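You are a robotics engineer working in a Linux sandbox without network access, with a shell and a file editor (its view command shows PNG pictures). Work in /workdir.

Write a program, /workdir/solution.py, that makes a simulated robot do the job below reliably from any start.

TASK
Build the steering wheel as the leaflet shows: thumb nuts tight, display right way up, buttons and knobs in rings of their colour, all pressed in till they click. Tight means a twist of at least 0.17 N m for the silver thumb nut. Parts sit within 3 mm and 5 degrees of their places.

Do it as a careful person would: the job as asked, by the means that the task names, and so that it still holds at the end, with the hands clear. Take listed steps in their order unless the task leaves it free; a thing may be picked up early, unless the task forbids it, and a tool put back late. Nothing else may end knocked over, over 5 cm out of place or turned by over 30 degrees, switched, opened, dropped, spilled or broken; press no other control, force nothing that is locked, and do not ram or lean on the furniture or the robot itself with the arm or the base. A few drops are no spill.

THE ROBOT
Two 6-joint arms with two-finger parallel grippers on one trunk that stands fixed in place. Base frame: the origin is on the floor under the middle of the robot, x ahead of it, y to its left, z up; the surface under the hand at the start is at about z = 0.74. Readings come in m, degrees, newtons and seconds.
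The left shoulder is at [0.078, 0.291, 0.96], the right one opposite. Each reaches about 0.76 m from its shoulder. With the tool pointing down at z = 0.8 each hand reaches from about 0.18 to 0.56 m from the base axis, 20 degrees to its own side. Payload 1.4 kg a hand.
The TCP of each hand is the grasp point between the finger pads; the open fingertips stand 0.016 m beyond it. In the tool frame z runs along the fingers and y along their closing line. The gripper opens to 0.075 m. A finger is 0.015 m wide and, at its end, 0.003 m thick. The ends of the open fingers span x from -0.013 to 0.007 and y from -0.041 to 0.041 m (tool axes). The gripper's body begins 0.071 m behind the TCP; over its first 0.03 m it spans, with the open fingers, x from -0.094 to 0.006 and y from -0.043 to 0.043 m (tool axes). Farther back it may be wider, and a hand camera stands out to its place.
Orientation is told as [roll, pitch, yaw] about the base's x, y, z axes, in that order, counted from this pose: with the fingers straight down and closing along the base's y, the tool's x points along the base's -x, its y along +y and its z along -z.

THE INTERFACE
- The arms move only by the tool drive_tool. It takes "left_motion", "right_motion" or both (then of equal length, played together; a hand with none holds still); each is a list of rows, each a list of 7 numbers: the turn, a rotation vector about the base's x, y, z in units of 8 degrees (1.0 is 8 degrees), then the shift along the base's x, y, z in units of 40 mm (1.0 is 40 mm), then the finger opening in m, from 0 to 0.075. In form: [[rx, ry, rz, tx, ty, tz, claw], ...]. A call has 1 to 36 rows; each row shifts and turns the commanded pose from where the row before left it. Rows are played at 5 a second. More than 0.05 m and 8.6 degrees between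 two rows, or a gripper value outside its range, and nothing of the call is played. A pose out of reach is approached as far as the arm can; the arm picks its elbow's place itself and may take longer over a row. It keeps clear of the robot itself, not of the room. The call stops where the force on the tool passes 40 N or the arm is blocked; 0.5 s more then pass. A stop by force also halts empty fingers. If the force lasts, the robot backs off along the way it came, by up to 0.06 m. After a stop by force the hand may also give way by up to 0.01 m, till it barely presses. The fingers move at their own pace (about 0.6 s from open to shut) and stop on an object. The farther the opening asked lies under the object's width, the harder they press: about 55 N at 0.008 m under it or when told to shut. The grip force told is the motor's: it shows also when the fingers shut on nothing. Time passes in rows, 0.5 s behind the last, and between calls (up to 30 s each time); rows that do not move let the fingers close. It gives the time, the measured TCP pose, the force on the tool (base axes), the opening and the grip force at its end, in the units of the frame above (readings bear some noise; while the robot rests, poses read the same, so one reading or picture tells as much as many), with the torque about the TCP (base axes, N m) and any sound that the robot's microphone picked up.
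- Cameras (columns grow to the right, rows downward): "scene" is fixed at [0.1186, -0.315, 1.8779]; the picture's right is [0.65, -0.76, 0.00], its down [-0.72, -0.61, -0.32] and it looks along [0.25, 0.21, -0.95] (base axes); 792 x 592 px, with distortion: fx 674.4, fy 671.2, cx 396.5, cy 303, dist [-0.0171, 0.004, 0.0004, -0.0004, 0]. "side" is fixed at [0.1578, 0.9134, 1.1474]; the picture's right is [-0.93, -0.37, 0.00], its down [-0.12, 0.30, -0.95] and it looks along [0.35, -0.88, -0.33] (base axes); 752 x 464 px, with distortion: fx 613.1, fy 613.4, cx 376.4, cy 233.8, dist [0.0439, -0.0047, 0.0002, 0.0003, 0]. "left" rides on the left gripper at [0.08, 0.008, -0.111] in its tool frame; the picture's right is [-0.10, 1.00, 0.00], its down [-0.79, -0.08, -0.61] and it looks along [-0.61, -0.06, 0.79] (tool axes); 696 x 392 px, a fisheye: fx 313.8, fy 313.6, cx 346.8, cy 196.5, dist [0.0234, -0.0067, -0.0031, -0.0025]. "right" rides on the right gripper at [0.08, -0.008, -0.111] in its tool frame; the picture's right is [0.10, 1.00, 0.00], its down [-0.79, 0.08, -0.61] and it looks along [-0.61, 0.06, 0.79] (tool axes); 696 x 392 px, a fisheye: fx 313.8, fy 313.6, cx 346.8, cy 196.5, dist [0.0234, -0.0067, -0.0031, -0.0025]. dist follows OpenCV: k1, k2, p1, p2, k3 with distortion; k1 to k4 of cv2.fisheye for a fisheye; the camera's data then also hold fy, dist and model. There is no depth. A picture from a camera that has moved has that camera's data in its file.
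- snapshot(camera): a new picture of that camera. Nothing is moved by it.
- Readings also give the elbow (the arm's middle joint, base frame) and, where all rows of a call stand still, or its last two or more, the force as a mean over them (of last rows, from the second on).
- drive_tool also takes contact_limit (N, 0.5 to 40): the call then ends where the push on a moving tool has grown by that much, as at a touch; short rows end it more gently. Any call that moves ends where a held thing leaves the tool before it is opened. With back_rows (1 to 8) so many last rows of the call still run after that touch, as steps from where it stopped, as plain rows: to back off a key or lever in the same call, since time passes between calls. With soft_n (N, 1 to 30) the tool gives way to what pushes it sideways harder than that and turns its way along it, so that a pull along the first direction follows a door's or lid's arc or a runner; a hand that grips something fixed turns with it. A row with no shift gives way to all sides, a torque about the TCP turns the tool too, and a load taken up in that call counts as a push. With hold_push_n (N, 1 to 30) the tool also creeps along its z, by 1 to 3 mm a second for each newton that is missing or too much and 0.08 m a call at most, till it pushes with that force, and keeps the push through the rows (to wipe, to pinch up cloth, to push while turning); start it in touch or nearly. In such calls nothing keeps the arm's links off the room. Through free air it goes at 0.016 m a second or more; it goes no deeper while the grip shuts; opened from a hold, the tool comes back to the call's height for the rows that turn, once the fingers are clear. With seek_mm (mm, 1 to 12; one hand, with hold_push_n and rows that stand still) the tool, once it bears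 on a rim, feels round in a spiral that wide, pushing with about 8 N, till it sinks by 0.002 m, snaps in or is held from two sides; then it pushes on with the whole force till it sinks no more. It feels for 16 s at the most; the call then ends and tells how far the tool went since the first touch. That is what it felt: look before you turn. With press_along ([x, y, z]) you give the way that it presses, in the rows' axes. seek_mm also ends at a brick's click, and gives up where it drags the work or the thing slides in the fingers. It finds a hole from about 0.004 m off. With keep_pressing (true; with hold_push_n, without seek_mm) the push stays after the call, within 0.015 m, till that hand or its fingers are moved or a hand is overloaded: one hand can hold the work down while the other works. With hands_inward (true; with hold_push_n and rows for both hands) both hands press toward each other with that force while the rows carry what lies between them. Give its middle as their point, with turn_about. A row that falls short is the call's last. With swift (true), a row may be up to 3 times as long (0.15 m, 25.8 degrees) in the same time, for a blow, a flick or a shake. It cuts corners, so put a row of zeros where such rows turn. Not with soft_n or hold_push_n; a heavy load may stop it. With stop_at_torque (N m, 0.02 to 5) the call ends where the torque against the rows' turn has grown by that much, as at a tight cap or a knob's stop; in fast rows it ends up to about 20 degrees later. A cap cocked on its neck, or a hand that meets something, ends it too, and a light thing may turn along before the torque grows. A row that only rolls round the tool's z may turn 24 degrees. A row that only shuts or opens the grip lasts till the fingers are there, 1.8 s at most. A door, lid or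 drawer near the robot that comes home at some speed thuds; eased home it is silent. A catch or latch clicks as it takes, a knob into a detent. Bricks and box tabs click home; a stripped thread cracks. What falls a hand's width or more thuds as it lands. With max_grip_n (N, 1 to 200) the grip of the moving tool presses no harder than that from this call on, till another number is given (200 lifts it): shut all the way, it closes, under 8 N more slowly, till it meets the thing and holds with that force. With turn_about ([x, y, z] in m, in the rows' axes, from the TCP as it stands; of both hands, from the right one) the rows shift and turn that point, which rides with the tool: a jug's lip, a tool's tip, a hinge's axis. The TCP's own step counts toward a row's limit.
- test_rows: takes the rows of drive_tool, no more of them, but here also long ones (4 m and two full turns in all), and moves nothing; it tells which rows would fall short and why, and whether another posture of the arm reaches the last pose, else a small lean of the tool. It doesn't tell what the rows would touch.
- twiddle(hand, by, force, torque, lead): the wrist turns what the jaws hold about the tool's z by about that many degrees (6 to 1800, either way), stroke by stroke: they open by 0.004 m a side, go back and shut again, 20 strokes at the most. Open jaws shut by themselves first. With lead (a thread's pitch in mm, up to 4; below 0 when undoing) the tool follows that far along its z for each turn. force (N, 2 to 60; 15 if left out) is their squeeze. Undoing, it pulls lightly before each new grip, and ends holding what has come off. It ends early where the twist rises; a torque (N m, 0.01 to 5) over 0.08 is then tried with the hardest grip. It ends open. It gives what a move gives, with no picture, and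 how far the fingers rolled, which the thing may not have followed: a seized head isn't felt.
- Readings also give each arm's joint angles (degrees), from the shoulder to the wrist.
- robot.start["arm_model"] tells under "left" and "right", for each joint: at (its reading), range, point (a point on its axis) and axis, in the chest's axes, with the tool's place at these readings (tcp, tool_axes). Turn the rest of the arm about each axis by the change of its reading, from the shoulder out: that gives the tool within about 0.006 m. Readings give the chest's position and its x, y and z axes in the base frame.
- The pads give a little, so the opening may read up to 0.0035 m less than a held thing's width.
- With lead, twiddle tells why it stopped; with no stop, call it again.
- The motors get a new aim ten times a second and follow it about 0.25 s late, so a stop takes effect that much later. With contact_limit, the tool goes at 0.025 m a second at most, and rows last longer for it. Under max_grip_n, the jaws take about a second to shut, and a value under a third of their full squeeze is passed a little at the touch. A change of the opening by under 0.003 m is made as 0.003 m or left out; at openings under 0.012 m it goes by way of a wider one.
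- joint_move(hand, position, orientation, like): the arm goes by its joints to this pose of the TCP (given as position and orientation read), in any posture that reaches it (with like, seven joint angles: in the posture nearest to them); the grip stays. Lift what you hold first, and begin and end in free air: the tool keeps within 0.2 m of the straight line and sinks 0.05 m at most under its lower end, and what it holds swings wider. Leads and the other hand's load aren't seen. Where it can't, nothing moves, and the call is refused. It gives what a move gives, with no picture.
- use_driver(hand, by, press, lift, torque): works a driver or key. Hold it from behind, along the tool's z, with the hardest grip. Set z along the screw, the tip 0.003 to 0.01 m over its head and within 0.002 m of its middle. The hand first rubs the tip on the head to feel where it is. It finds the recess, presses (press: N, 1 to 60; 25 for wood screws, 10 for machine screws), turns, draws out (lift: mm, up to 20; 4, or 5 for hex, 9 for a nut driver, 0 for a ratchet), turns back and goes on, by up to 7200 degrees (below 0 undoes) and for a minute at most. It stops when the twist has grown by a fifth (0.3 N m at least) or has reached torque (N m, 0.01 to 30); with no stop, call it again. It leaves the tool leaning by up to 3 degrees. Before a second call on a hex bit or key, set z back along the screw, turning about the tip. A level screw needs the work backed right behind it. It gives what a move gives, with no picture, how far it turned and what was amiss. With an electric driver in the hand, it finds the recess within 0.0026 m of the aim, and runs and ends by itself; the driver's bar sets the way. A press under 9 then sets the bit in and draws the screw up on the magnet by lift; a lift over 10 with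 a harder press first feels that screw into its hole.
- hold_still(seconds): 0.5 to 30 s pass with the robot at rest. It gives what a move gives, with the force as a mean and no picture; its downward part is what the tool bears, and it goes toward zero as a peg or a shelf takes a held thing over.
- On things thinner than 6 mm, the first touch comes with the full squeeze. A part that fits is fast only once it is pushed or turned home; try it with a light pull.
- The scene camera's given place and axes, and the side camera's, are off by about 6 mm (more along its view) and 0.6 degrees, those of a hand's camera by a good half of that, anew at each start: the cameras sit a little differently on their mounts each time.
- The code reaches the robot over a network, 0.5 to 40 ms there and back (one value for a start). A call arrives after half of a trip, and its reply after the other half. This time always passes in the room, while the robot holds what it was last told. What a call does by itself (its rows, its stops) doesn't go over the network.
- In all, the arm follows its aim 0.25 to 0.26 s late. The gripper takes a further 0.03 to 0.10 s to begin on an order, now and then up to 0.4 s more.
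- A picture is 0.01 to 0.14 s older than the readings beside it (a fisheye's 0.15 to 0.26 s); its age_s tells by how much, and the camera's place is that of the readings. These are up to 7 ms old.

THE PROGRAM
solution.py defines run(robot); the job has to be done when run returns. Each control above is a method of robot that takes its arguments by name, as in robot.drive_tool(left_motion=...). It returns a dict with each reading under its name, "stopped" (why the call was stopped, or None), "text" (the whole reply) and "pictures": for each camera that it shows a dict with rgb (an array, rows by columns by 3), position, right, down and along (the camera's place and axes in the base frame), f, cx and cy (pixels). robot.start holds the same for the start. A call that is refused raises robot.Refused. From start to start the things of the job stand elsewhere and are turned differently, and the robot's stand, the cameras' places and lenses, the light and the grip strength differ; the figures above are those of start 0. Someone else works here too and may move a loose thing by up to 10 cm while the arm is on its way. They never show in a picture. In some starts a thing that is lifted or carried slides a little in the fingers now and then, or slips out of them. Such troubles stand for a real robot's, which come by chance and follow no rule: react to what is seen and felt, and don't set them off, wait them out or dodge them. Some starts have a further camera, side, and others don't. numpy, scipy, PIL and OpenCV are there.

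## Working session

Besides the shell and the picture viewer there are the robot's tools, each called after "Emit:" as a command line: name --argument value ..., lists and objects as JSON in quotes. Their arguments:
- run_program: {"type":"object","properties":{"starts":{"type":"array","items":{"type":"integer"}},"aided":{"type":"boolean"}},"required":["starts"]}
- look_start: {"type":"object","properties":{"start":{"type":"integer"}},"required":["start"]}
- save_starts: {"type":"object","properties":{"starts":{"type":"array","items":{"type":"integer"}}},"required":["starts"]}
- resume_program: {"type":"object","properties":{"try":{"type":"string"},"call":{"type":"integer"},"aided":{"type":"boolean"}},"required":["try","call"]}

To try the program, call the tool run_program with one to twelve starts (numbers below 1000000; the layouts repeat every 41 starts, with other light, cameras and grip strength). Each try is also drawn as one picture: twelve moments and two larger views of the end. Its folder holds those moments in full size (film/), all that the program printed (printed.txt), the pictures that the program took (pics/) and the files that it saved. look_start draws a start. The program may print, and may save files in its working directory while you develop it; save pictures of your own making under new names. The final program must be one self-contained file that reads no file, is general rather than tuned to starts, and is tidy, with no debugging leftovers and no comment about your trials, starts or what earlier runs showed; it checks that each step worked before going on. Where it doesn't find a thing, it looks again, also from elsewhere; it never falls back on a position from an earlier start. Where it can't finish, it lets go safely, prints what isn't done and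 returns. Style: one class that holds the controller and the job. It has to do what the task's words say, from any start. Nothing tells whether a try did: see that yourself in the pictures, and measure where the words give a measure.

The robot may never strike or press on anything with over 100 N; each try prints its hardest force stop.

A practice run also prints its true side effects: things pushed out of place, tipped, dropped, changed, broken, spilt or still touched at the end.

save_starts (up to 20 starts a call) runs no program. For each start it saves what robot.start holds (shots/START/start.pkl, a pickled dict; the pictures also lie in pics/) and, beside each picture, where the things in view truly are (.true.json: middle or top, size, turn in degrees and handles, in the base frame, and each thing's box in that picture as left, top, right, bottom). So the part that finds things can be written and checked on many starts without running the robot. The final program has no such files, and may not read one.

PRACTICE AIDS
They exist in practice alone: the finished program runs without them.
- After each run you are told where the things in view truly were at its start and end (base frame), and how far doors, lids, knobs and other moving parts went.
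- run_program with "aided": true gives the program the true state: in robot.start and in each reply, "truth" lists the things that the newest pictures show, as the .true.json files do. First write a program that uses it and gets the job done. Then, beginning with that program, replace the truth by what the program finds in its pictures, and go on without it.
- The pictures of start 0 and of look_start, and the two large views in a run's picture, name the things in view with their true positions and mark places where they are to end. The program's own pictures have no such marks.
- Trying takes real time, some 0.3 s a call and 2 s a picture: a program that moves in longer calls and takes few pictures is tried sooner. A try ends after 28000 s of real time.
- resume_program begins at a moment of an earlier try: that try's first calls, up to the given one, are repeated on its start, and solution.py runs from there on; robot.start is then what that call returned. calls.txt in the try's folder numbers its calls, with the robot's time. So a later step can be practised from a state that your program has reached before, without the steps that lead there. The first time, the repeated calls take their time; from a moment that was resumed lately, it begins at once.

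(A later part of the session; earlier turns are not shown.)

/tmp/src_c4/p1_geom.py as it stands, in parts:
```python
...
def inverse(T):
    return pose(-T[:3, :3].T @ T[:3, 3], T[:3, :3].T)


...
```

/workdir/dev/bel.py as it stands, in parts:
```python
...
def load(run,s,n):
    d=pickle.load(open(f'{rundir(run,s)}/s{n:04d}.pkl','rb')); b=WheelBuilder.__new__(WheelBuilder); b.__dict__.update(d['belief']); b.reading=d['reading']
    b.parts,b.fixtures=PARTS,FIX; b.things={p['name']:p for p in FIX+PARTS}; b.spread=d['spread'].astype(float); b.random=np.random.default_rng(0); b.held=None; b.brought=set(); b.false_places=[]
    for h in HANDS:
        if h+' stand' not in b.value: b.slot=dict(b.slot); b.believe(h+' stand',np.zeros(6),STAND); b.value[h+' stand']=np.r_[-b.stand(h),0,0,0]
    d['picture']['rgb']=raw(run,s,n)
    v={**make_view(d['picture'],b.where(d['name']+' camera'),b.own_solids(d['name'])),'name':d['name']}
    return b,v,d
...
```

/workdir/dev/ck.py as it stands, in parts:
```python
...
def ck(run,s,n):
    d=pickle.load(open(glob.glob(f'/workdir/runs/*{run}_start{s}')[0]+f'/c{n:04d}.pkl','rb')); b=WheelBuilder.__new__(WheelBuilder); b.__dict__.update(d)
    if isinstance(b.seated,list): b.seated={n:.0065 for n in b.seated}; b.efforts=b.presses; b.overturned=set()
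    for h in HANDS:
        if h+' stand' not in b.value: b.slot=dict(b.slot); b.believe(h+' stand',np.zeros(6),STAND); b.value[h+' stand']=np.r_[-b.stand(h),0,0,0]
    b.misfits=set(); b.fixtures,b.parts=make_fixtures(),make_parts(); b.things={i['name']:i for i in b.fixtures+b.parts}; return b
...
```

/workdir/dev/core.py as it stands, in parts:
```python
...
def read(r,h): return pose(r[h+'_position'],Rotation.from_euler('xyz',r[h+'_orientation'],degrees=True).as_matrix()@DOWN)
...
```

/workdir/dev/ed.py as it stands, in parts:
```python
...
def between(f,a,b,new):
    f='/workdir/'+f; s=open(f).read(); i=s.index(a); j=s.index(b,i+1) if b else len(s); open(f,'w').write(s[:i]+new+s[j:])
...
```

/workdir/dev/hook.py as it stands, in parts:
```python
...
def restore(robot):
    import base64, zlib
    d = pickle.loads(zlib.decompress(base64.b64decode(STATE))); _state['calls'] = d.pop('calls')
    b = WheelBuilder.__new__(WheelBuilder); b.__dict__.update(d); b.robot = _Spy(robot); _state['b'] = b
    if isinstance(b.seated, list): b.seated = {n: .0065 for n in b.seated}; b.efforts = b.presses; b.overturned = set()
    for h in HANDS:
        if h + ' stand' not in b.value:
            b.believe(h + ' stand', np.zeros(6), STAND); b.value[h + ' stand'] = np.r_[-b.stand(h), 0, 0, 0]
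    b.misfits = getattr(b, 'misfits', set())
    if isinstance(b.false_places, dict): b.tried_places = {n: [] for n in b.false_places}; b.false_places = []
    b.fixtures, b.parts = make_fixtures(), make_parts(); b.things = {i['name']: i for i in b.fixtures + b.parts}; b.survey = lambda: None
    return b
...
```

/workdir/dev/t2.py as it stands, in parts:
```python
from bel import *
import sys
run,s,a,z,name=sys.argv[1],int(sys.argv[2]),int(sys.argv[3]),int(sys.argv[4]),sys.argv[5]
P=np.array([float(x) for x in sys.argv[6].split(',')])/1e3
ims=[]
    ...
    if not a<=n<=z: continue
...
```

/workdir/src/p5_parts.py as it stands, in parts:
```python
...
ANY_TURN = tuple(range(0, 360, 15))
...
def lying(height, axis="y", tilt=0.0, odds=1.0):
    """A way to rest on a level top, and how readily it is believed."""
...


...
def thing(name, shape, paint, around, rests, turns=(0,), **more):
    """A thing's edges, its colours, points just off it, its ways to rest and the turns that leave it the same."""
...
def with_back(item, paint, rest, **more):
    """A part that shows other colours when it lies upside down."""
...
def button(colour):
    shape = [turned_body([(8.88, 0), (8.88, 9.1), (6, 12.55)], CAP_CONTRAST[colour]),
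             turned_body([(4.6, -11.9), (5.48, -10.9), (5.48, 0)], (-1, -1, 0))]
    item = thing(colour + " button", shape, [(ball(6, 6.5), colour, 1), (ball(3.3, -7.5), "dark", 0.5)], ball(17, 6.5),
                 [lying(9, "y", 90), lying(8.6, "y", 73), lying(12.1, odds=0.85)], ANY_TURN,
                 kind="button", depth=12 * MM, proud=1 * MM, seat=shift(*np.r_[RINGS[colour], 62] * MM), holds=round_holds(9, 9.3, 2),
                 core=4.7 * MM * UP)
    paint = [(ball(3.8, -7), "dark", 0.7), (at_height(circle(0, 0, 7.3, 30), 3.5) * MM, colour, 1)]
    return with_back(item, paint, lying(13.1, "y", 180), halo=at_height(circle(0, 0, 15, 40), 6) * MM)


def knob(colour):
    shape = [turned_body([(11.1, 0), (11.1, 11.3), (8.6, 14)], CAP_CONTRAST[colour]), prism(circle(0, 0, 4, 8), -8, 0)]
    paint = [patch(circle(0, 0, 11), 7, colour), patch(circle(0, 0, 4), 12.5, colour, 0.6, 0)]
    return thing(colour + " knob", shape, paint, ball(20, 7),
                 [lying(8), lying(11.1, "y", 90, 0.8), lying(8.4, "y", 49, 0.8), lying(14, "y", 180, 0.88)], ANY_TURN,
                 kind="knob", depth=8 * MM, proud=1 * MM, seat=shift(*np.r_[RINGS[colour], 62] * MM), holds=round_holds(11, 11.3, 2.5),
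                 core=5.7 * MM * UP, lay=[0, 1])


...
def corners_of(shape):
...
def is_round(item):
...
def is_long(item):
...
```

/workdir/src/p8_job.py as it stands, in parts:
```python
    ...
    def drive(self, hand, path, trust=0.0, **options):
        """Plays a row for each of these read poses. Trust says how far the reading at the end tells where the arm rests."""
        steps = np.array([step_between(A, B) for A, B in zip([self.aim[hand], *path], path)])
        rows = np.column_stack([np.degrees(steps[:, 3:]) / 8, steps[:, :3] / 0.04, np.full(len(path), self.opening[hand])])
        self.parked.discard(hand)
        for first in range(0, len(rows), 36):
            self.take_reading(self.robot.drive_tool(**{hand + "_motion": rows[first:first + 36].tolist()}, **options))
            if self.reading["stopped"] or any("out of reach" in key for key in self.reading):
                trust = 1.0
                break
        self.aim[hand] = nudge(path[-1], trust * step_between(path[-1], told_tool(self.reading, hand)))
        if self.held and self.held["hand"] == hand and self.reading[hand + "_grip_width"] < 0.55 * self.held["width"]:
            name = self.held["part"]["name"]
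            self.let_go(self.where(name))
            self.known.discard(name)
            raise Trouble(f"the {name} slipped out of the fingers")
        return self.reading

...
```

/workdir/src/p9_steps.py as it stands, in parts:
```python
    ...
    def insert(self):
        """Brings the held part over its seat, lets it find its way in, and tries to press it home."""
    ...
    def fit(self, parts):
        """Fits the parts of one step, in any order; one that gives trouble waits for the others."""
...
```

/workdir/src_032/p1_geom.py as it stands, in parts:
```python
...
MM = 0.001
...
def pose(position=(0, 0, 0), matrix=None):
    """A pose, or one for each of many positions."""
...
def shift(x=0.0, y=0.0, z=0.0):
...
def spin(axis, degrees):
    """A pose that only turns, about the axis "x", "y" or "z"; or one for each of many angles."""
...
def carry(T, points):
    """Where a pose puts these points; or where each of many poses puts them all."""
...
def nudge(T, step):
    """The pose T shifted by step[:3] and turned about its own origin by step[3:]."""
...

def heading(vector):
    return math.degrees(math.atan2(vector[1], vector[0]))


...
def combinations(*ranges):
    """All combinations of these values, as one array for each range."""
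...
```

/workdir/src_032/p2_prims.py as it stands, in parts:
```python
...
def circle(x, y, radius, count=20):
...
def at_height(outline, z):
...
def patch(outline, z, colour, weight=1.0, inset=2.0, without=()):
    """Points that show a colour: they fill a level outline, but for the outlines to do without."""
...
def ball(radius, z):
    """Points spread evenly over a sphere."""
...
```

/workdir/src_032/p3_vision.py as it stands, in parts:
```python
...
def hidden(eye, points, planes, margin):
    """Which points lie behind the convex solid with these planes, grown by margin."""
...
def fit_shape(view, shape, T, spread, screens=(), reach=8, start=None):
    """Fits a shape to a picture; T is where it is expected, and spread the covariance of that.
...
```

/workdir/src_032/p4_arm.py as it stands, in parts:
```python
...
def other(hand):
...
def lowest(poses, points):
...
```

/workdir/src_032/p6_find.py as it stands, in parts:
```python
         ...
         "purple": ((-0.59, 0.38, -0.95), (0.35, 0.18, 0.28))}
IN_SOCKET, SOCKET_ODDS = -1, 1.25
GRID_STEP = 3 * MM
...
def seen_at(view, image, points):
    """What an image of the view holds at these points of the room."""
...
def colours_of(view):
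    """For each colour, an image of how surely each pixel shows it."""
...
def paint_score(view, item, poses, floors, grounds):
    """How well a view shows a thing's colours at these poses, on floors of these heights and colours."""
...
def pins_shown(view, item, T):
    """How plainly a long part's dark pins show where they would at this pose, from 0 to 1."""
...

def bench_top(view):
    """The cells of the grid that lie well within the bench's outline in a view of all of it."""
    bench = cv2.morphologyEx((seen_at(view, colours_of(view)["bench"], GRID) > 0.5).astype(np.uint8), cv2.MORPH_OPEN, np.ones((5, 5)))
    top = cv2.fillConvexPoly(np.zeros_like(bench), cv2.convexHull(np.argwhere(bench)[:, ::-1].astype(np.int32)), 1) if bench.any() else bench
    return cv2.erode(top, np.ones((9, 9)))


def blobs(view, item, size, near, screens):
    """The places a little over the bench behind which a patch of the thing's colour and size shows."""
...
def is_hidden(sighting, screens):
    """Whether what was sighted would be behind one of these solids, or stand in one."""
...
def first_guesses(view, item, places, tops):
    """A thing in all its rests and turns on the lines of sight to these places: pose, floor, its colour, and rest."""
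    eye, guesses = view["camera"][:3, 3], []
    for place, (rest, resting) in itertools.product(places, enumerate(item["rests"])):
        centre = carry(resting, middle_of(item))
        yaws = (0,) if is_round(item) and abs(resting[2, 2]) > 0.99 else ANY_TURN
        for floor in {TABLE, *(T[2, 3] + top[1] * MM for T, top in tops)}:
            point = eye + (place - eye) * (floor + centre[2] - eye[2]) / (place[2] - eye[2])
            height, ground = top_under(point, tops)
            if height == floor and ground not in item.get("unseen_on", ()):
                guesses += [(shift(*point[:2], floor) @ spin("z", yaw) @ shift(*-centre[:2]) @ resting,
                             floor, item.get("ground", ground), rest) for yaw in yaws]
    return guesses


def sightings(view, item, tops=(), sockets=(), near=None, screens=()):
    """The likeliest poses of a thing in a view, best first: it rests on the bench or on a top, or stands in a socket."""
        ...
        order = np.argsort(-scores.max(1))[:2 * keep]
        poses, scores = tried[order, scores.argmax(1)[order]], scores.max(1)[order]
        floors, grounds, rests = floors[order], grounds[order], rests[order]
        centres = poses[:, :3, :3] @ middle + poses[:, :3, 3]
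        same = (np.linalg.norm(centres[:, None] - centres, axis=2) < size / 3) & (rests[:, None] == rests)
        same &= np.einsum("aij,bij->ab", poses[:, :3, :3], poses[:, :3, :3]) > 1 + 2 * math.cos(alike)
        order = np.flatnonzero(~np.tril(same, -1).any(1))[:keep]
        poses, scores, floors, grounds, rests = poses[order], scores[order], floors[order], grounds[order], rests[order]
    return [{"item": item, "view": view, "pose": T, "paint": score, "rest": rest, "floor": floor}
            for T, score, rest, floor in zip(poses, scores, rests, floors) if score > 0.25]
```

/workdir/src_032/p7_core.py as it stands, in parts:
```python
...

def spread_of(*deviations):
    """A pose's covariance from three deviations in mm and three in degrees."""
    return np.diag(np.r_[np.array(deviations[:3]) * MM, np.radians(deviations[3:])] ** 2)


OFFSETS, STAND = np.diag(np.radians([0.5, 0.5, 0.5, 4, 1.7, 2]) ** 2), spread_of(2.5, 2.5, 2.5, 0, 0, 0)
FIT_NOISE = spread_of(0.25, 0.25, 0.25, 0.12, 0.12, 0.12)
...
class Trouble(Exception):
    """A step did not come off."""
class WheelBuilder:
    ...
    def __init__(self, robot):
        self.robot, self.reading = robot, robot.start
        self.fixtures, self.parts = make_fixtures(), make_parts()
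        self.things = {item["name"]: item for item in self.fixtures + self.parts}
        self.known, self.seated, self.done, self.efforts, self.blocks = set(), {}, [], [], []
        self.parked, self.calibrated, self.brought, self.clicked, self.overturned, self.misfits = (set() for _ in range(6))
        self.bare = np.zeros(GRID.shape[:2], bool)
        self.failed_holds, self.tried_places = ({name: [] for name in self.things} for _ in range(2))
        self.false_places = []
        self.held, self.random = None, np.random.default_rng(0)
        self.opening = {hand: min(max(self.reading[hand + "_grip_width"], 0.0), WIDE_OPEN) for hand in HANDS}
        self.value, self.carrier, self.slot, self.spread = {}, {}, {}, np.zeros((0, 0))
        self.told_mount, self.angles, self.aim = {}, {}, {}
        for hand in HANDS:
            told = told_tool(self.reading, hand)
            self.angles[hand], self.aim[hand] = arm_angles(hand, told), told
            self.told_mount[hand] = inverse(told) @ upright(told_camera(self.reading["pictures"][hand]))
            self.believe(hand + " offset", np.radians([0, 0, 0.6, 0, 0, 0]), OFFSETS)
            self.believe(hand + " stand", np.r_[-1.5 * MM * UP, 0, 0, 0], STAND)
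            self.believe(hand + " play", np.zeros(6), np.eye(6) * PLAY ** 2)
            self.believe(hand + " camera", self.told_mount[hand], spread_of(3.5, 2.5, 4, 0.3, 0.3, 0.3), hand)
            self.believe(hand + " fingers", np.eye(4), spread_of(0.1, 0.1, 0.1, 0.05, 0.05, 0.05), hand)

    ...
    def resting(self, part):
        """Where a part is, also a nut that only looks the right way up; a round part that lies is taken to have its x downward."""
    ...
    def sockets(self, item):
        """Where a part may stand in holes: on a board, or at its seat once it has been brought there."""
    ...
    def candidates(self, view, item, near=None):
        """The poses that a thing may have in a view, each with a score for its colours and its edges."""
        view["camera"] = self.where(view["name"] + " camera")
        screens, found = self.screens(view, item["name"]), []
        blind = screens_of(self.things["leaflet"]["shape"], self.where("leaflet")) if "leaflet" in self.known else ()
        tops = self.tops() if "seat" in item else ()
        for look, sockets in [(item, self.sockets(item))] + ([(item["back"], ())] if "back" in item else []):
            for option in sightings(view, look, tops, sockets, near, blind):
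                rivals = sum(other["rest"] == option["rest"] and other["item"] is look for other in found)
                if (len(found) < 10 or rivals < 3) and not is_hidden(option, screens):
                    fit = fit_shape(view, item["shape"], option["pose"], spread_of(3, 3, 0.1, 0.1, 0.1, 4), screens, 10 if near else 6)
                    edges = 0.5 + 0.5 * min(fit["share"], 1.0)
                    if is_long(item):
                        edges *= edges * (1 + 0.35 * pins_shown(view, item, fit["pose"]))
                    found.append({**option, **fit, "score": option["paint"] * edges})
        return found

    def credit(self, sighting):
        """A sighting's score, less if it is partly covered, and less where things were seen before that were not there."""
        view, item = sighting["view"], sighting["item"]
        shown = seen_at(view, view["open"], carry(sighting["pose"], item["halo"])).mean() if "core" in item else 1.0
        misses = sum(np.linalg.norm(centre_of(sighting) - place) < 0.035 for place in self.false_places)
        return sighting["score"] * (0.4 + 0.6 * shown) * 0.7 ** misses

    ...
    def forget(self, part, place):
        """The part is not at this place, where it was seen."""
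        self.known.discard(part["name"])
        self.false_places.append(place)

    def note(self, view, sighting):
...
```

View /workdir/v/a.png

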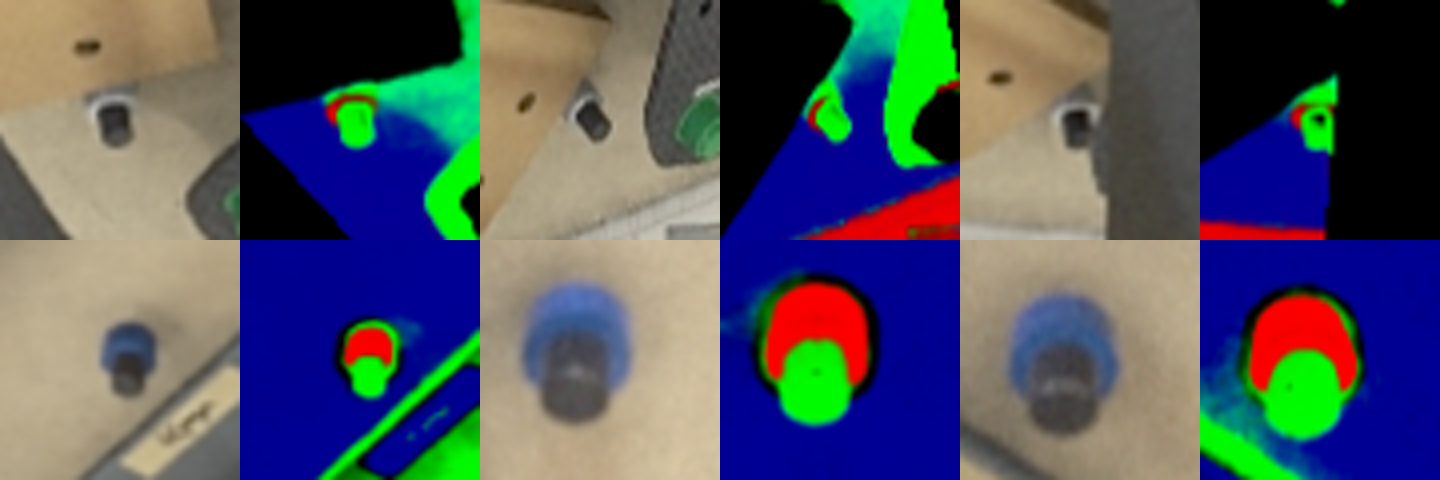

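```bash
cd /workdir; cat > /tmp/e3.py <<'EOF'
import sys; sys.path.insert(0,'dev'); from ed import *
between(P5,'    paint = [(ball(3.8, -7), "dark", 0.7)','\n\ndef knob','''    near_side = np.concatenate([at_height(circle(0, 0, 7.3)[7:14], z) for z in (0.5, 4, 7.5)]) * MM
    return with_back(item, [(ball(3.8, -7), "dark", 1), (near_side, colour, 1)], lying(13.1, "y", 180, 1.1), halo=ball(22, 0))
''')
sub(P5,'''    paint = [patch(circle(0, 0, 11), 7, colour), patch(circle(0, 0, 4), 12.5, colour, 0.6, 0)]
    return thing(colour + " knob", shape, paint, ball(20, 7),
                 [lying(8), lying(11.1, "y", 90, 0.8), lying(8.4, "y", 49, 0.8), lying(14, "y", 180, 0.88)], ANY_TURN,''',
'''    return thing(colour + " knob", shape, [patch(circle(0, 0, 11), 7, colour)], ball(20, 7),
                 [lying(8), lying(11.1, "y", 90, 0.8), lying(8.4, "y", 49, 0.8), lying(14, "y", 180, 0.85)], ANY_TURN,''')
sub(P6,'''        yaws = (0,) if is_round(item) and abs(resting[2, 2]) > 0.99 else ANY_TURN''','''        yaws = (heading(eye - place),) if is_round(item) and abs(resting[2, 2]) > 0.99 else ANY_TURN''')
sub(P6,'''def bench_top(view):''','''def stem_shown(view, item, T):
    """From -1 to 1, whether a knob's stem covers its cap where it would at this pose."""
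    eye, points = carry(inverse(T), view["camera"][:3, 3]), ball(2.2, -3)
    in_front = hidden(eye, 2 * points - eye, item["shape"][0]["planes"], 0.0) & (eye[2] < 0)
    return (in_front * (1 - 2 * seen_at(view, colours_of(view)[item["paint"][0][1]], carry(T, points)))).mean()


def bench_top(view):''')
sub(P7,'''                        edges *= edges * (1 + 0.35 * pins_shown(view, item, fit["pose"]))
''','''                        edges *= edges * (1 + 0.35 * pins_shown(view, item, fit["pose"]))
                    elif item.get("kind") == "knob":
                        edges *= 1 + 0.5 * stem_shown(view, item, fit["pose"])
''')
EOF
python /tmp/e3.py; cd dev; python t2.py 032 23 927 940 "purple knob" 644,-87,751;  python t2.py 032 34 833 864 "white button" 591,-100,752; python t2.py 029 29 778 795 "blue button" 374,-81,752; python t2.py 027 5 834 850 "orange button" 338,-337,752
```

```text
927 s r3 0.76 p0.64 e0.91 TRUE t180 z754 | r0 0.75 p0.76 e0.96 TRUE t0 z748 | r1 0.62 p0.68 e0.82 TRUE t90 z751
929 r r3 0.96 p0.71 e0.94 TRUE t180 z754 | r0 0.83 p0.89 e0.86 TRUE t0 z748 | r1 0.60 p0.69 e0.74 TRUE t90 z751
931 r r3 1.04 p0.71 e0.98 TRUE t180 z754 | r0 0.84 p0.88 e0.90 TRUE t0 z748 | r1 0.55 p0.64 e0.72 TRUE t90 z751
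935 r r3 1.04 p0.72 e0.97 TRUE t180 z754 | r0 0.84 p0.89 e0.87 TRUE t0 z748 | r1 0.57 p0.69 e0.68 TRUE t90 z751
938 r r3 1.01 p0.71 e0.91 TRUE t180 z754 | r0 0.79 p0.87 e0.81 TRUE t0 z748 | r1 0.57 p0.68 e0.66 TRUE t90 z751
833 s r0 0.53 p0.58 e0.85 (511, 66, 811) | r1 0.50 p0.59 e0.69 (512, 62, 813) | r0 0.49 p0.61 e0.60 (511, 64, 811)
835 l r1 0.52 p0.64 e0.60 (510, 77, 813) | r1 0.49 p0.65 e0.50 (511, 74, 813) | r0 0.48 p0.62 e0.53 (509, 73, 811)
837 l r0 0.51 p0.67 e0.52 (509, 76, 811) | r1 0.49 p0.61 e0.61 (508, 78, 813) | r1 0.46 p0.62 e0.48 (510, 75, 813)
839 l B0 0.32 p0.47 e0.37 (324, -44, 760) | B0 0.31 p0.47 e0.34 (324, -36, 760) | B0 0.29 p0.40 e0.44 (321, -89, 760)
841 l r1 0.47 p0.63 e0.50 (512, 89, 813) | r1 0.47 p0.67 e0.40 (511, 92, 813) | r0 0.44 p0.63 e0.41 (514, 90, 811)
842 s r0 0.53 p0.58 e0.85 (511, 66, 811) | r0 0.49 p0.61 e0.59 (511, 64, 811) | r1 0.47 p0.60 e0.56 (511, 65, 813)
846 l r1 0.37 p0.48 e0.54 (401, 143, 758) | r0 0.36 p0.49 e0.49 (403, 143, 756) | r0 0.35 p0.48 e0.46 (404, 141, 756)
851 r r0 0.48 p0.60 e0.61 (511, 54, 811) | r1 0.46 p0.65 e0.43 (509, 52, 813) | r0 0.45 p0.61 e0.48 (510, 57, 811)
853 r r0 0.38 p0.47 e0.60 (439, -56, 811) | r0 0.38 p0.50 e0.52 (696, -210, 749) | r0 0.37 p0.46 e0.59 (695, -207, 749)
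855 r B0 0.33 p0.52 e0.26 (329, -346, 760) | r-1 0.29 p0.37 e0.56 (293, 128, 764) | r1 0.28 p0.38 e0.49 (563, -251, 762)
857 r r1 0.45 p0.47 e0.90 (676, 112, 750) | r0 0.31 p0.40 e0.54 (494, -36, 819) | B0 0.27 p0.31 e0.73 (518, 33, 822)
858 s r0 0.53 p0.58 e0.85 (511, 67, 811) | r1 0.51 p0.60 e0.69 (512, 62, 813) | r1 0.49 p0.55 e0.77 (512, 65, 813)
860 r r1 0.40 p0.43 e0.83 (573, -119, 762) | r0 0.39 p0.44 e0.81 (574, -119, 761) | B0 0.38 p0.43 e0.77 (566, -126, 772)
862 r B0 0.20 p0.32 e0.27 (532, -303, 772) | B0 0.19 p0.31 e0.24 (505, -141, 760)
778 s r1 0.55 p0.68 e0.61 (499, -11, 812) | r1 0.50 p0.68 e0.49 (460, -11, 812) | r1 0.49 p0.71 e0.39 (498, -9, 812)
780 l r1 0.23 p0.40 e0.17 (461, 8, 812) | r0 0.23 p0.39 e0.16 (464, 8, 811) | r0 0.23 p0.36 e0.25 (468, 1, 811)
782 l r0 0.69 p0.75 e0.84 TRUE t90 z749 | r1 0.67 p0.76 e0.75 TRUE t73 z749 | r0 0.41 p0.54 e0.49 TRUE t90 z749
785 r r1 0.70 p0.77 e0.82 TRUE t73 z749 | r0 0.63 p0.75 e0.67 TRUE t90 z749 | r1 0.47 p0.67 e0.39 (515, -159, 812)
787 r B0 0.76 p0.89 e0.71 TRUE t180 z753 | r1 0.65 p0.73 e0.78 TRUE t73 z749 | r0 0.64 p0.75 e0.71 TRUE t90 z749
789 r r1 0.68 p0.75 e0.81 TRUE t73 z749 | r0 0.66 p0.77 e0.71 TRUE t90 z749 | r1 0.54 p0.82 e0.33 (446, -181, 812)
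792 r B0 0.64 p0.72 e0.79 TRUE t180 z753 | r0 0.57 p0.70 e0.64 TRUE t90 z749 | r0 0.54 p0.70 e0.55 TRUE t90 z749
794 r r0 0.59 p0.81 e0.46 TRUE t90 z749 | B0 0.59 p0.70 e0.67 TRUE t180 z753 | r0 0.50 p0.64 e0.56 TRUE t90 z749
834 s r1 0.43 p0.48 e0.79 (558, -158, 813) | r0 0.40 p0.47 e0.68 (559, -158, 811) | r1 0.39 p0.46 e0.71 TRUE t73 z749
```

```bash
cd /workdir/dev; cat > t3.py <<'EOF'
from bel import *
ims=[]
for run,s,n,name,P in [('032',34,833,'white button',(591,-100)),('032',34,857,'white button',(591,-100)),('032',34,860,'white button',(591,-100)),('029',29,782,'blue button',(374,-81)),('029',29,785,'blue button',(374,-81)),('029',29,789,'blue button',(374,-81)),('027',5,834,'orange button',(338,-337))]:
    b,v,d=load(run,s,n); item=b.things[name]['back']; col=colours_of(v); P=np.r_[P,740]/1e3
    size=np.linalg.norm(item["halo"] - item["halo"].mean(0), axis=1).mean()
    pl=blobs(v,item,size,None,()); dd=np.linalg.norm(pl-P,axis=1)*1e3
    X,Y=combinations(np.arange(-12,13,1),np.arange(-12,13,1)); T=shift(P[0]+X*MM,P[1]+Y*MM,.74)@spin('z',heading(v['camera'][:3,3]-P))@item['rests'][0]
    sc=paint_score(v,item,T,np.full(len(T),.74),np.array(['bench']*len(T))); k=sc.argmax()
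    parts=[seen_at(v,col[c],carry(T[k],p)).mean() for p,c,w in item['paint']]+[seen_at(v,col[c],carry(T[k],item['halo'])).mean() for c in ('dark','bench')]
    print(n,len(pl),dd.argmin(),dd.min().round(),'best',sc.max().round(2),X[k],Y[k],np.round(parts,2))
EOF
python t3.py
```

```text
833 12 7 13.0 best 0.25 6.0 0.0 [0.94 0.18 0.28 0.39]
857 12 3 65.0 best 0.43 -1.0 -8.0 [0.97 0.19 0.15 0.54]
860 12 11 15.0 best 0.43 -5.0 -9.0 [0.91 0.17 0.11 0.62]
782 12 3 73.0 best 0.79 3.0 0.0 [0.97 0.97 0.18 0.66]
785 12 8 128.0 best 0.92 3.0 -2.0 [0.97 0.98 0.05 0.81]
789 12 9 62.0 best 0.8 2.0 -2.0 [0.98 0.98 0.18 0.72]
834 12 6 244.0 best 0.71 5.0 -1.0 [0.59 0.84 0.   0.85]
```

```bash
cd /workdir; cat > /tmp/e3.py <<'EOF'
import sys; sys.path.insert(0,'dev'); from ed import *
sub(P5,'''[(ball(3.8, -7), "dark", 1), (near_side, colour, 1)], lying(13.1, "y", 180, 1.1), halo=ball(22, 0))''','''[(near_side, colour.replace("white", "paper"), 1), (ball(3.8, -7), "dark", 0.7)], lying(13.1, "y", 180), halo=ball(18, 3))''')
EOF
python /tmp/e3.py; cd dev; python t3.py;  python t2.py 032 34 857 864 "white button" 591,-100,752; python t2.py 029 29 778 795 "blue button" 374,-81,752; python t2.py 027 5 834 850 "orange button" 338,-337,752
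```

```text
833 12 1 111.0 best 0.47 7.0 0.0 [0.34 0.88 0.38 0.44]
857 12 9 16.0 best 0.52 -1.0 -4.0 [0.34 0.94 0.2  0.5 ]
860 12 3 121.0 best 0.5 -6.0 -10.0 [0.27 0.95 0.19 0.51]
782 3 0 13.0 best 0.9 3.0 0.0 [0.97 0.97 0.15 0.67]
785 8 1 14.0 best 0.92 5.0 1.0 [0.97 0.97 0.07 0.73]
789 8 3 13.0 best 0.92 5.0 -1.0 [0.98 0.98 0.23 0.65]
834 9 1 13.0 best 0.68 5.0 -1.0 [0.84 0.59 0.01 0.8 ]
857 r B0 0.53 p0.60 e0.79 (581, -130, 761) | r1 0.45 p0.47 e0.90 (676, 112, 750) | B0 0.41 p0.60 e0.36 (433, 30, 811)
858 s B0 0.62 p0.67 e0.87 (518, 62, 811) | r0 0.53 p0.58 e0.85 (511, 67, 811) | r1 0.51 p0.60 e0.69 (512, 62, 813)
860 r B0 0.54 p0.59 e0.84 (568, -131, 761) | r1 0.40 p0.43 e0.83 (573, -119, 762) | r0 0.39 p0.44 e0.81 (574, -119, 761)
862 r B0 0.21 p0.28 e0.49 (472, 626, 749)
778 s B0 0.73 p0.83 e0.76 TRUE t180 z753 | B0 0.56 p0.67 e0.67 (493, -187, 811) | r1 0.55 p0.68 e0.61 (499, -11, 812)
780 l B0 0.28 p0.45 e0.24 (469, 0, 811) | r1 0.23 p0.40 e0.17 (461, 8, 812) | r0 0.23 p0.39 e0.16 (464, 8, 811)
782 l B0 0.86 p0.91 e0.88 TRUE t180 z753 | r0 0.69 p0.75 e0.84 TRUE t90 z749 | r1 0.67 p0.76 e0.75 TRUE t73 z749
785 r B0 0.84 p0.94 e0.80 TRUE t180 z753 | r1 0.70 p0.77 e0.82 TRUE t73 z749 | r0 0.63 p0.75 e0.67 TRUE t90 z749
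787 r B0 0.80 p0.94 e0.71 TRUE t180 z753 | r1 0.65 p0.73 e0.78 TRUE t73 z749 | r0 0.64 p0.75 e0.71 TRUE t90 z749
789 r B0 0.80 p0.93 e0.72 TRUE t180 z753 | r1 0.68 p0.75 e0.81 TRUE t73 z749 | r0 0.66 p0.77 e0.71 TRUE t90 z749
792 r B0 0.82 p0.92 e0.79 TRUE t180 z753 | r0 0.57 p0.70 e0.64 TRUE t90 z749 | r0 0.54 p0.70 e0.55 TRUE t90 z749
794 r B0 0.69 p0.83 e0.67 TRUE t180 z753 | r0 0.59 p0.81 e0.46 TRUE t90 z749 | r0 0.50 p0.64 e0.56 TRUE t90 z749
834 s B0 0.58 p0.68 e0.68 TRUE t180 z753 | r1 0.43 p0.48 e0.79 (558, -158, 813) | B0 0.43 p0.67 e0.27 (567, -154, 811)
```

```bash
cd /workdir; cat > /tmp/e4.py <<'EOF'
import sys; sys.path.insert(0,'dev'); from ed import *
sub(P6,'IN_SOCKET, SOCKET_ODDS = -1, 1.25','IN_SOCKET, LEANING, SOCKET_ODDS = -1, -2, 1.25')
sub(P6,'''    return [{"item": item, "view": view, "pose": T, "paint": score, "rest": rest, "floor": floor}
            for T, score, rest, floor in zip(poses, scores, rests, floors) if score > 0.25]''','''    return [{"item": item, "view": view, "pose": T, "paint": score, "rest": rest, "floor": floor, "ground": ground}
            for T, score, rest, floor, ground in zip(poses, scores, rests, floors, grounds) if score > 0.25]


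def leaning(sighting, random):
    """The same sighting as the colours show it best if the thing leans on something, with its lowest corner on the floor."""
    view, item, poses = sighting["view"], sighting["item"], sighting["pose"][None]
    corners, floors, grounds = corners_of(item["shape"]), np.full(300, sighting["floor"]), np.full(300, sighting["ground"])
    strides = np.r_[np.linalg.norm(corners, axis=1).max() * np.array([0.12, 0.12, 0]), 0.25, 0.25, 0.15]
    for scale in np.geomspace(1, 0.06, 14):
        poses = np.array([nudge(T, random.normal(0, scale, 6) * strides) for T in np.resize(poses, (300, 4, 4))])
        rays = poses[:, :3, 3] - view["camera"][:3, 3]
        poses[:, :3, 3] += rays * ((floors - lowest(poses, corners)) / rays[:, 2])[:, None]
        scores = paint_score(view, item, poses, floors, grounds)
        poses = poses[np.argsort(-scores)[:20]]
    return {**sighting, "pose": poses[0], "paint": 0.9 * scores.max(), "rest": LEANING}''')
between(P7,'        for look, sockets in [(item, self.sockets(item))]','    def credit(','''        for look, sockets in [(item, self.sockets(item))] + ([(item["back"], ())] if "back" in item else []):
            for option in sightings(view, look, tops, sockets, near, blind):
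                rivals = sum(other["rest"] == option["rest"] and other["item"] is look for other in found)
                if (len(found) < 10 or rivals < 3) and not is_hidden(option, screens):
                    found.append(with_edges(option, screens, 10 if near else 6))
        found.sort(key=lambda option: -option["score"])
        if item["name"] in self.lost and not is_round(item) and found and found[0]["share"] < 0.75:
            found += [with_edges(leaning(option, self.random), screens, 10 if near else 6) for option in found[:4]]
        return found

''')
open('/workdir/'+P6,'a').write('''

def with_edges(sighting, screens, reach):
    """A sighting whose pose is fitted to the edges, with a score for its colours and those."""
    view, item, tilt = sighting["view"], sighting["item"], 4 if sighting["rest"] == LEANING else 0.1
    fit = fit_shape(view, item["shape"], sighting["pose"], spread_of(3, 3, tilt, tilt, tilt, 4), screens, reach)
    edges = 0.5 + 0.5 * min(fit["share"], 1.0)
    if is_long(item):
        edges *= edges * (1 + 0.35 * pins_shown(view, item, fit["pose"]))
    elif item.get("kind") == "knob":
        edges *= 1 + 0.5 * stem_shown(view, item, fit["pose"])
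    if is_round(item) and sighting["ground"] == "black" and sighting["rest"] != IN_SOCKET:
        edges *= min(edges, 1.0)
    return {**sighting, **fit, "score": sighting["paint"] * edges}
''')
s=open('/workdir/'+P7).read(); i=s.index('def spread_of'); j=s.index('OFFSETS, STAND'); fn=s[i:j]
open('/workdir/'+P7,'w').write(s[:i].rstrip('\n')+'\n'+s[j:])
sub(P1,'def heading(vector):',fn+'def heading(vector):')
sub(P7,'self.overturned, self.misfits = (set() for _ in range(6))','self.overturned, self.misfits, self.lost = (set() for _ in range(7))')
sub(P7,'''        self.known.discard(part["name"])
        self.false_places.append(place)''','''        self.known.discard(part["name"])
        self.lost.add(part["name"])
        self.false_places.append(place)''')
sub(P8,'''            self.known.discard(name)
            raise Trouble(f"the {name} slipped''','''            self.known.discard(name)
            self.lost.add(name)
            raise Trouble(f"the {name} slipped''')
sub(HOOK,"    b.misfits = getattr(b, 'misfits', set())","    b.misfits = getattr(b, 'misfits', set()); b.lost = getattr(b, 'lost', set())")
sub('dev/bel.py','b.false_places=[]','b.false_places=[]; b.lost=set()')
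EOF
python /tmp/e4.py; cat dev/ck.py | head -12; cd dev; time python t2.py 032 32 36 107 "paddle bar" 513,-72,771 300; python t2.py 021 42 169 175 "paddle bar" 500,-72,771 300; dev=1; grep "spot . paddle" ../runs/021_start42/log.txt | tail -3
```

```text
from core import *
def ck(run,s,n):
    d=pickle.load(open(glob.glob(f'/workdir/runs/*{run}_start{s}')[0]+f'/c{n:04d}.pkl','rb')); b=WheelBuilder.__new__(WheelBuilder); b.__dict__.update(d)
    if isinstance(b.seated,list): b.seated={n:.0065 for n in b.seated}; b.efforts=b.presses; b.overturned=set()
    for h in HANDS:
        if h+' stand' not in b.value: b.slot=dict(b.slot); b.believe(h+' stand',np.zeros(6),STAND); b.value[h+' stand']=np.r_[-b.stand(h),0,0,0]
    b.misfits=set(); b.fixtures,b.parts=make_fixtures(),make_parts(); b.things={i['name']:i for i in b.fixtures+b.parts}; return b
def showtool(T): return np.r_[T[:3, 3] * 1e3, wrap(heading(T[:3, 1]) - 90), math.degrees(math.atan2(-T[2, 0], -T[2, 2])), math.degrees(math.asin(T[2, 1]))].round().astype(int)
36 s r-2 0.66 p0.86 e0.54 TRUE t18 z781 | r-2 0.66 p0.86 e0.53 TRUE t19 z781 | r0 0.45 p0.69 e0.31 TRUE t0 z769
38 l r-2 0.28 p0.45 e0.25 (504, -93, 775) | r-2 0.28 p0.45 e0.23 (488, -68, 781) | r0 0.25 p0.41 e0.22 (520, -93, 773)
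40 l r-2 0.29 p0.45 e0.29 TRUE t8 z767 | r-2 0.29 p0.43 e0.36 (539, -55, 763) | r-2 0.29 p0.46 e0.26 (536, -77, 772)
42 l r-2 0.30 p0.47 e0.29 (536, -78, 773) | r-2 0.29 p0.43 e0.35 (539, -60, 765) | r0 0.26 p0.40 e0.27 TRUE t0 z769
44 l r-2 0.52 p0.62 e0.66 TRUE t17 z770 | r-2 0.44 p0.53 e0.66 TRUE t17 z770 | r-2 0.23 p0.38 e0.22 (519, -90, 779)
46 l r-2 0.57 p0.66 e0.71 TRUE t16 z769 | r0 0.24 p0.40 e0.19 TRUE t0 z769 | r-2 0.23 p0.38 e0.23 (506, -88, 781)
48 l r-2 0.70 p0.84 e0.67 TRUE t16 z767 | r-2 0.41 p0.66 e0.23 (483, -57, 788) | r-2 0.40 p0.65 e0.23 (483, -57, 788)
50 l r-2 0.67 p0.81 e0.65 TRUE t16 z771 | r-2 0.30 p0.61 e0.00 (435, 69, 824) | r-2 0.29 p0.46 e0.27 (538, -127, 768)
52 l r-2 0.32 p0.52 e0.24 (465, -24, 807) | r-2 0.31 p0.52 e0.18 (467, -20, 804) | r-2 0.28 p0.56 e0.00 (443, -15, 827)
54 l r-2 0.68 p0.81 e0.66 TRUE t16 z768 | r-2 0.67 p0.81 e0.66 TRUE t16 z769 | r-2 0.43 p0.64 e0.35 TRUE t14 z772
56 l r-2 0.44 p0.61 e0.42 (504, -27, 773) | r-2 0.39 p0.56 e0.40 (510, -23, 774) | r-2 0.33 p0.66 e0.00 (477, 141, 773)
57 s r-2 0.67 p0.87 e0.54 TRUE t18 z781 | r-2 0.66 p0.87 e0.54 TRUE t18 z780 | r-2 0.43 p0.64 e0.36 TRUE t19 z782
61 l r-2 0.64 p0.78 e0.65 TRUE t14 z767 | r-2 0.64 p0.78 e0.64 TRUE t14 z769 | r-2 0.64 p0.78 e0.64 TRUE t14 z769
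66 r r-2 0.56 p0.73 e0.53 TRUE t18 z775 | r-2 0.55 p0.73 e0.51 TRUE t19 z775 | r-2 0.40 p0.58 e0.37 (502, -76, 788)
68 r r-2 0.64 p0.83 e0.55 TRUE t16 z768 | r-2 0.64 p0.82 e0.55 TRUE t16 z768 | r-2 0.64 p0.82 e0.55 TRUE t16 z768
70 r r-2 0.71 p0.81 e0.76 TRUE t16 z768 | r-2 0.70 p0.81 e0.73 TRUE t16 z769 | r-2 0.70 p0.81 e0.72 TRUE t15 z770
73 r r-2 0.58 p0.72 e0.61 TRUE t18 z772 | r-2 0.58 p0.72 e0.60 TRUE t17 z771 | r-2 0.57 p0.72 e0.58 TRUE t18 z773
74 s r-2 0.66 p0.86 e0.53 TRUE t19 z780 | r-2 0.66 p0.86 e0.53 TRUE t19 z782 | r-2 0.43 p0.64 e0.36 TRUE t19 z783
78 r r-2 0.54 p0.69 e0.57 TRUE t20 z777 | r-2 0.53 p0.69 e0.55 TRUE t19 z777 | r-2 0.41 p0.56 e0.47 (492, -89, 795)
82 r r-2 0.65 p0.78 e0.68 TRUE t17 z768 | r-2 0.65 p0.78 e0.67 TRUE t17 z768 | r-2 0.65 p0.78 e0.67 TRUE t17 z768
84 r r-2 0.73 p0.84 e0.74 TRUE t16 z770 | r-2 0.72 p0.83 e0.74 TRUE t16 z770 | r0 0.47 p0.71 e0.33 TRUE t0 z769
86 r r-2 0.64 p0.77 e0.66 TRUE t16 z768 | r-2 0.63 p0.77 e0.65 TRUE t16 z769 | r-2 0.40 p0.60 e0.36 TRUE t21 z781
88 r r-2 0.67 p0.79 e0.70 TRUE t16 z769 | r-2 0.67 p0.79 e0.70 TRUE t16 z769 | r-2 0.67 p0.78 e0.70 TRUE t17 z769
91 r r-2 0.69 p0.82 e0.69 TRUE t16 z768 | r-2 0.69 p0.82 e0.68 TRUE t16 z768 | r-2 0.40 p0.59 e0.37 TRUE t16 z769
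93 r r-2 0.70 p0.82 e0.72 TRUE t16 z768 | r-2 0.70 p0.81 e0.72 TRUE t16 z768 | r0 0.32 p0.52 e0.24 TRUE t0 z769
96 r r-2 0.69 p0.80 e0.71 TRUE t16 z770 | r-2 0.68 p0.80 e0.71 TRUE t16 z770 | r-2 0.41 p0.61 e0.36 TRUE t17 z775
98 r r-2 0.72 p0.82 e0.74 TRUE t16 z767 | r-2 0.71 p0.82 e0.74 TRUE t16 z766 | r0 0.46 p0.70 e0.32 TRUE t0 z769
100 r r-2 0.68 p0.81 e0.68 TRUE t16 z770 | r-2 0.68 p0.81 e0.68 TRUE t16 z769 | r-2 0.41 p0.60 e0.37 TRUE t19 z777
102 r r-2 0.66 p0.79 e0.68 TRUE t17 z769 | r-2 0.66 p0.78 e0.68 TRUE t17 z769 | r-2 0.41 p0.61 e0.37 TRUE t18 z777
105 r r-2 0.75 p0.83 e0.79 TRUE t16 z768 | r-2 0.72 p0.81 e0.80 TRUE t16 z768 | r-2 0.33 p0.52 e0.28 (550, -179, 776)
107 r r-2 0.76 p0.84 e0.80 TRUE t16 z769 | r-2 0.76 p0.84 e0.80 TRUE t16 z769 | r0 0.38 p0.58 e0.33 TRUE t0 z769
169 s r-2 0.25 p0.41 e0.25 (392, -496, 844) | r0 0.16 p0.27 e0.16 (406, -516, 773)
171 r r-2 0.31 p0.53 e0.17 (371, -520, 830) | r-2 0.31 p0.53 e0.17 (370, -520, 831) | r-2 0.29 p0.53 e0.08 (378, -517, 842)
[175]    spot r paddle bar 0.42 p0.62 e0.35 r-1 [ 462 -474  780 -143    0] | true [ 453 -447  812] y-134 t23 bel-true [  8.6 -26.9 -30.1] y-143 t0
[180]    spot r paddle bar 0.53 p0.77 e0.37 r-1 [ 460 -468  780 -141    0] | true [ 453 -447  812] y-134 t23 bel-true [  6.4 -20.6 -30.1] y-141 t0
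[184]    spot r paddle bar 0.41 p0.61 e0.36 r-1 [ 461 -474  780 -141    0] | true [ 453 -447  812] y-134 t23 bel-true [  7.5 -26.2 -30.1] y-141 t0
real	0m30.580s
user	0m30.575s
sys	0m0.292s
```

```bash
cd /workdir; cat > /tmp/e5.py <<'EOF'
import sys; sys.path.insert(0,'dev'); from ed import *
sub(P6,''', with its lowest corner on the floor."""''','''."""''')
sub(P6,'''        poses[:, :3, 3] += rays * ((floors - lowest(poses, corners)) / rays[:, 2])[:, None]
''','''        rises = np.maximum(floors - lowest(poses, corners), random.normal(0, 0.015 * scale, 300))
        poses[:, :3, 3] += rays * (rises / rays[:, 2])[:, None]
''')
sub(P6,'np.geomspace(1, 0.06, 14)','np.geomspace(1, 0.06, 18)')
sub('dev/ck.py','b.misfits=set();','b.misfits=set(); b.lost=getattr(b,"lost",set());')
EOF
python /tmp/e5.py; cd dev; time python t2.py 032 32 36 68 "paddle bar" 513,-72,771 300; python t2.py 021 42 169 190 "paddle bar" 453,-447,812 300
```

```text
36 s r-2 0.66 p0.86 e0.54 (515, -74, 793) | r-2 0.66 p0.86 e0.53 TRUE t19 z784 | r0 0.45 p0.69 e0.31 TRUE t0 z769
38 l r-2 0.53 p0.63 e0.68 TRUE t20 z769 | r-2 0.37 p0.54 e0.39 TRUE t18 z772 | r-2 0.29 p0.45 e0.28 (485, -75, 785)
40 l r-2 0.29 p0.45 e0.30 (537, -65, 766) | r-2 0.29 p0.45 e0.30 (536, -68, 767) | r-2 0.29 p0.43 e0.35 (541, -54, 762)
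42 l r-2 0.31 p0.47 e0.32 (539, -73, 769) | r-2 0.29 p0.43 e0.35 (537, -60, 765) | r0 0.26 p0.40 e0.27 TRUE t0 z769
44 l r-2 0.55 p0.66 e0.66 TRUE t17 z771 | r-2 0.55 p0.66 e0.66 TRUE t17 z771 | r-2 0.30 p0.48 e0.22 (450, -61, 798)
46 l r-2 0.56 p0.66 e0.71 TRUE t16 z769 | r-2 0.30 p0.48 e0.26 TRUE t15 z771 | r-2 0.26 p0.43 e0.24 (420, -14, 783)
48 l r-2 0.70 p0.83 e0.67 TRUE t16 z767 | r-2 0.41 p0.66 e0.25 (493, -61, 785) | r-2 0.41 p0.66 e0.22 (482, -55, 789)
50 l r-2 0.67 p0.81 e0.64 TRUE t16 z773 | r-2 0.30 p0.61 e0.00 (433, 69, 825) | r-2 0.30 p0.60 e0.00 (437, -5, 847)
52 l r-2 0.32 p0.53 e0.20 (454, -13, 818) | r-2 0.31 p0.52 e0.20 (461, -17, 810) | r-2 0.28 p0.41 e0.37 TRUE t5 z764
54 l r-2 0.67 p0.81 e0.67 TRUE t16 z768 | r-2 0.67 p0.81 e0.67 TRUE t16 z768 | r-2 0.44 p0.66 e0.35 TRUE t13 z778
56 l r-2 0.43 p0.61 e0.43 (504, -29, 772) | r-2 0.37 p0.53 e0.40 (506, -3, 778) | r-2 0.32 p0.65 e0.00 (473, 159, 779)
57 s r-2 0.66 p0.87 e0.54 TRUE t18 z782 | r-2 0.66 p0.87 e0.53 TRUE t19 z782 | r-2 0.44 p0.64 e0.36 (521, -75, 809)
61 l r-2 0.64 p0.78 e0.64 TRUE t14 z769 | r-2 0.64 p0.78 e0.64 TRUE t14 z769 | r-2 0.64 p0.78 e0.64 TRUE t14 z769
66 r r-2 0.55 p0.72 e0.52 TRUE t19 z777 | r-2 0.55 p0.72 e0.51 TRUE t18 z775 | r-2 0.39 p0.58 e0.36 (501, -77, 789)
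68 r r-2 0.64 p0.82 e0.56 TRUE t16 z769 | r-2 0.64 p0.83 e0.55 TRUE t16 z768 | r-2 0.64 p0.82 e0.56 TRUE t16 z768
169 s r-2 0.28 p0.46 e0.23 (379, -500, 850) | r0 0.16 p0.27 e0.16 (406, -516, 773)
171 r r-2 0.31 p0.52 e0.17 (370, -520, 831) | r-2 0.31 p0.52 e0.17 (363, -521, 845) | r-2 0.28 p0.52 e0.09 (380, -517, 848)
173 r r-2 0.40 p0.60 e0.31 (539, -444, 814) | r-2 0.39 p0.60 e0.32 (539, -444, 814) | r-2 0.34 p0.51 e0.30 (469, -480, 796)
175 r r-2 0.82 p0.86 e0.90 (449, -470, 814) | r-2 0.82 p0.86 e0.90 (449, -470, 814) | r-2 0.31 p0.50 e0.24 (517, -439, 813)
177 r r-2 0.33 p0.54 e0.23 (445, -457, 836) | r-2 0.29 p0.52 e0.11 (443, -464, 849) | r-2 0.24 p0.41 e0.19 (395, -515, 813)
180 r r-2 0.33 p0.55 e0.18 (373, -520, 832) | r-2 0.31 p0.63 e0.00 (508, -419, 836) | r-2 0.29 p0.49 e0.18 (397, -507, 819)
182 r r-2 0.71 p0.77 e0.85 (449, -467, 814) | r-2 0.42 p0.60 e0.39 (455, -474, 813) | r-2 0.40 p0.59 e0.34 (542, -446, 808)
184 r r-2 0.82 p0.86 e0.90 (449, -469, 814) | r-2 0.32 p0.51 e0.25 (409, -467, 853) | r-2 0.31 p0.50 e0.23 (517, -437, 815)
186 r r-2 0.31 p0.63 e0.00 (395, -471, 844) | r-2 0.31 p0.48 e0.28 (622, -417, 786) | r-2 0.25 p0.43 e0.15 (387, -500, 829)
real	0m16.498s
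user	0m16.483s
sys	0m0.217s
```

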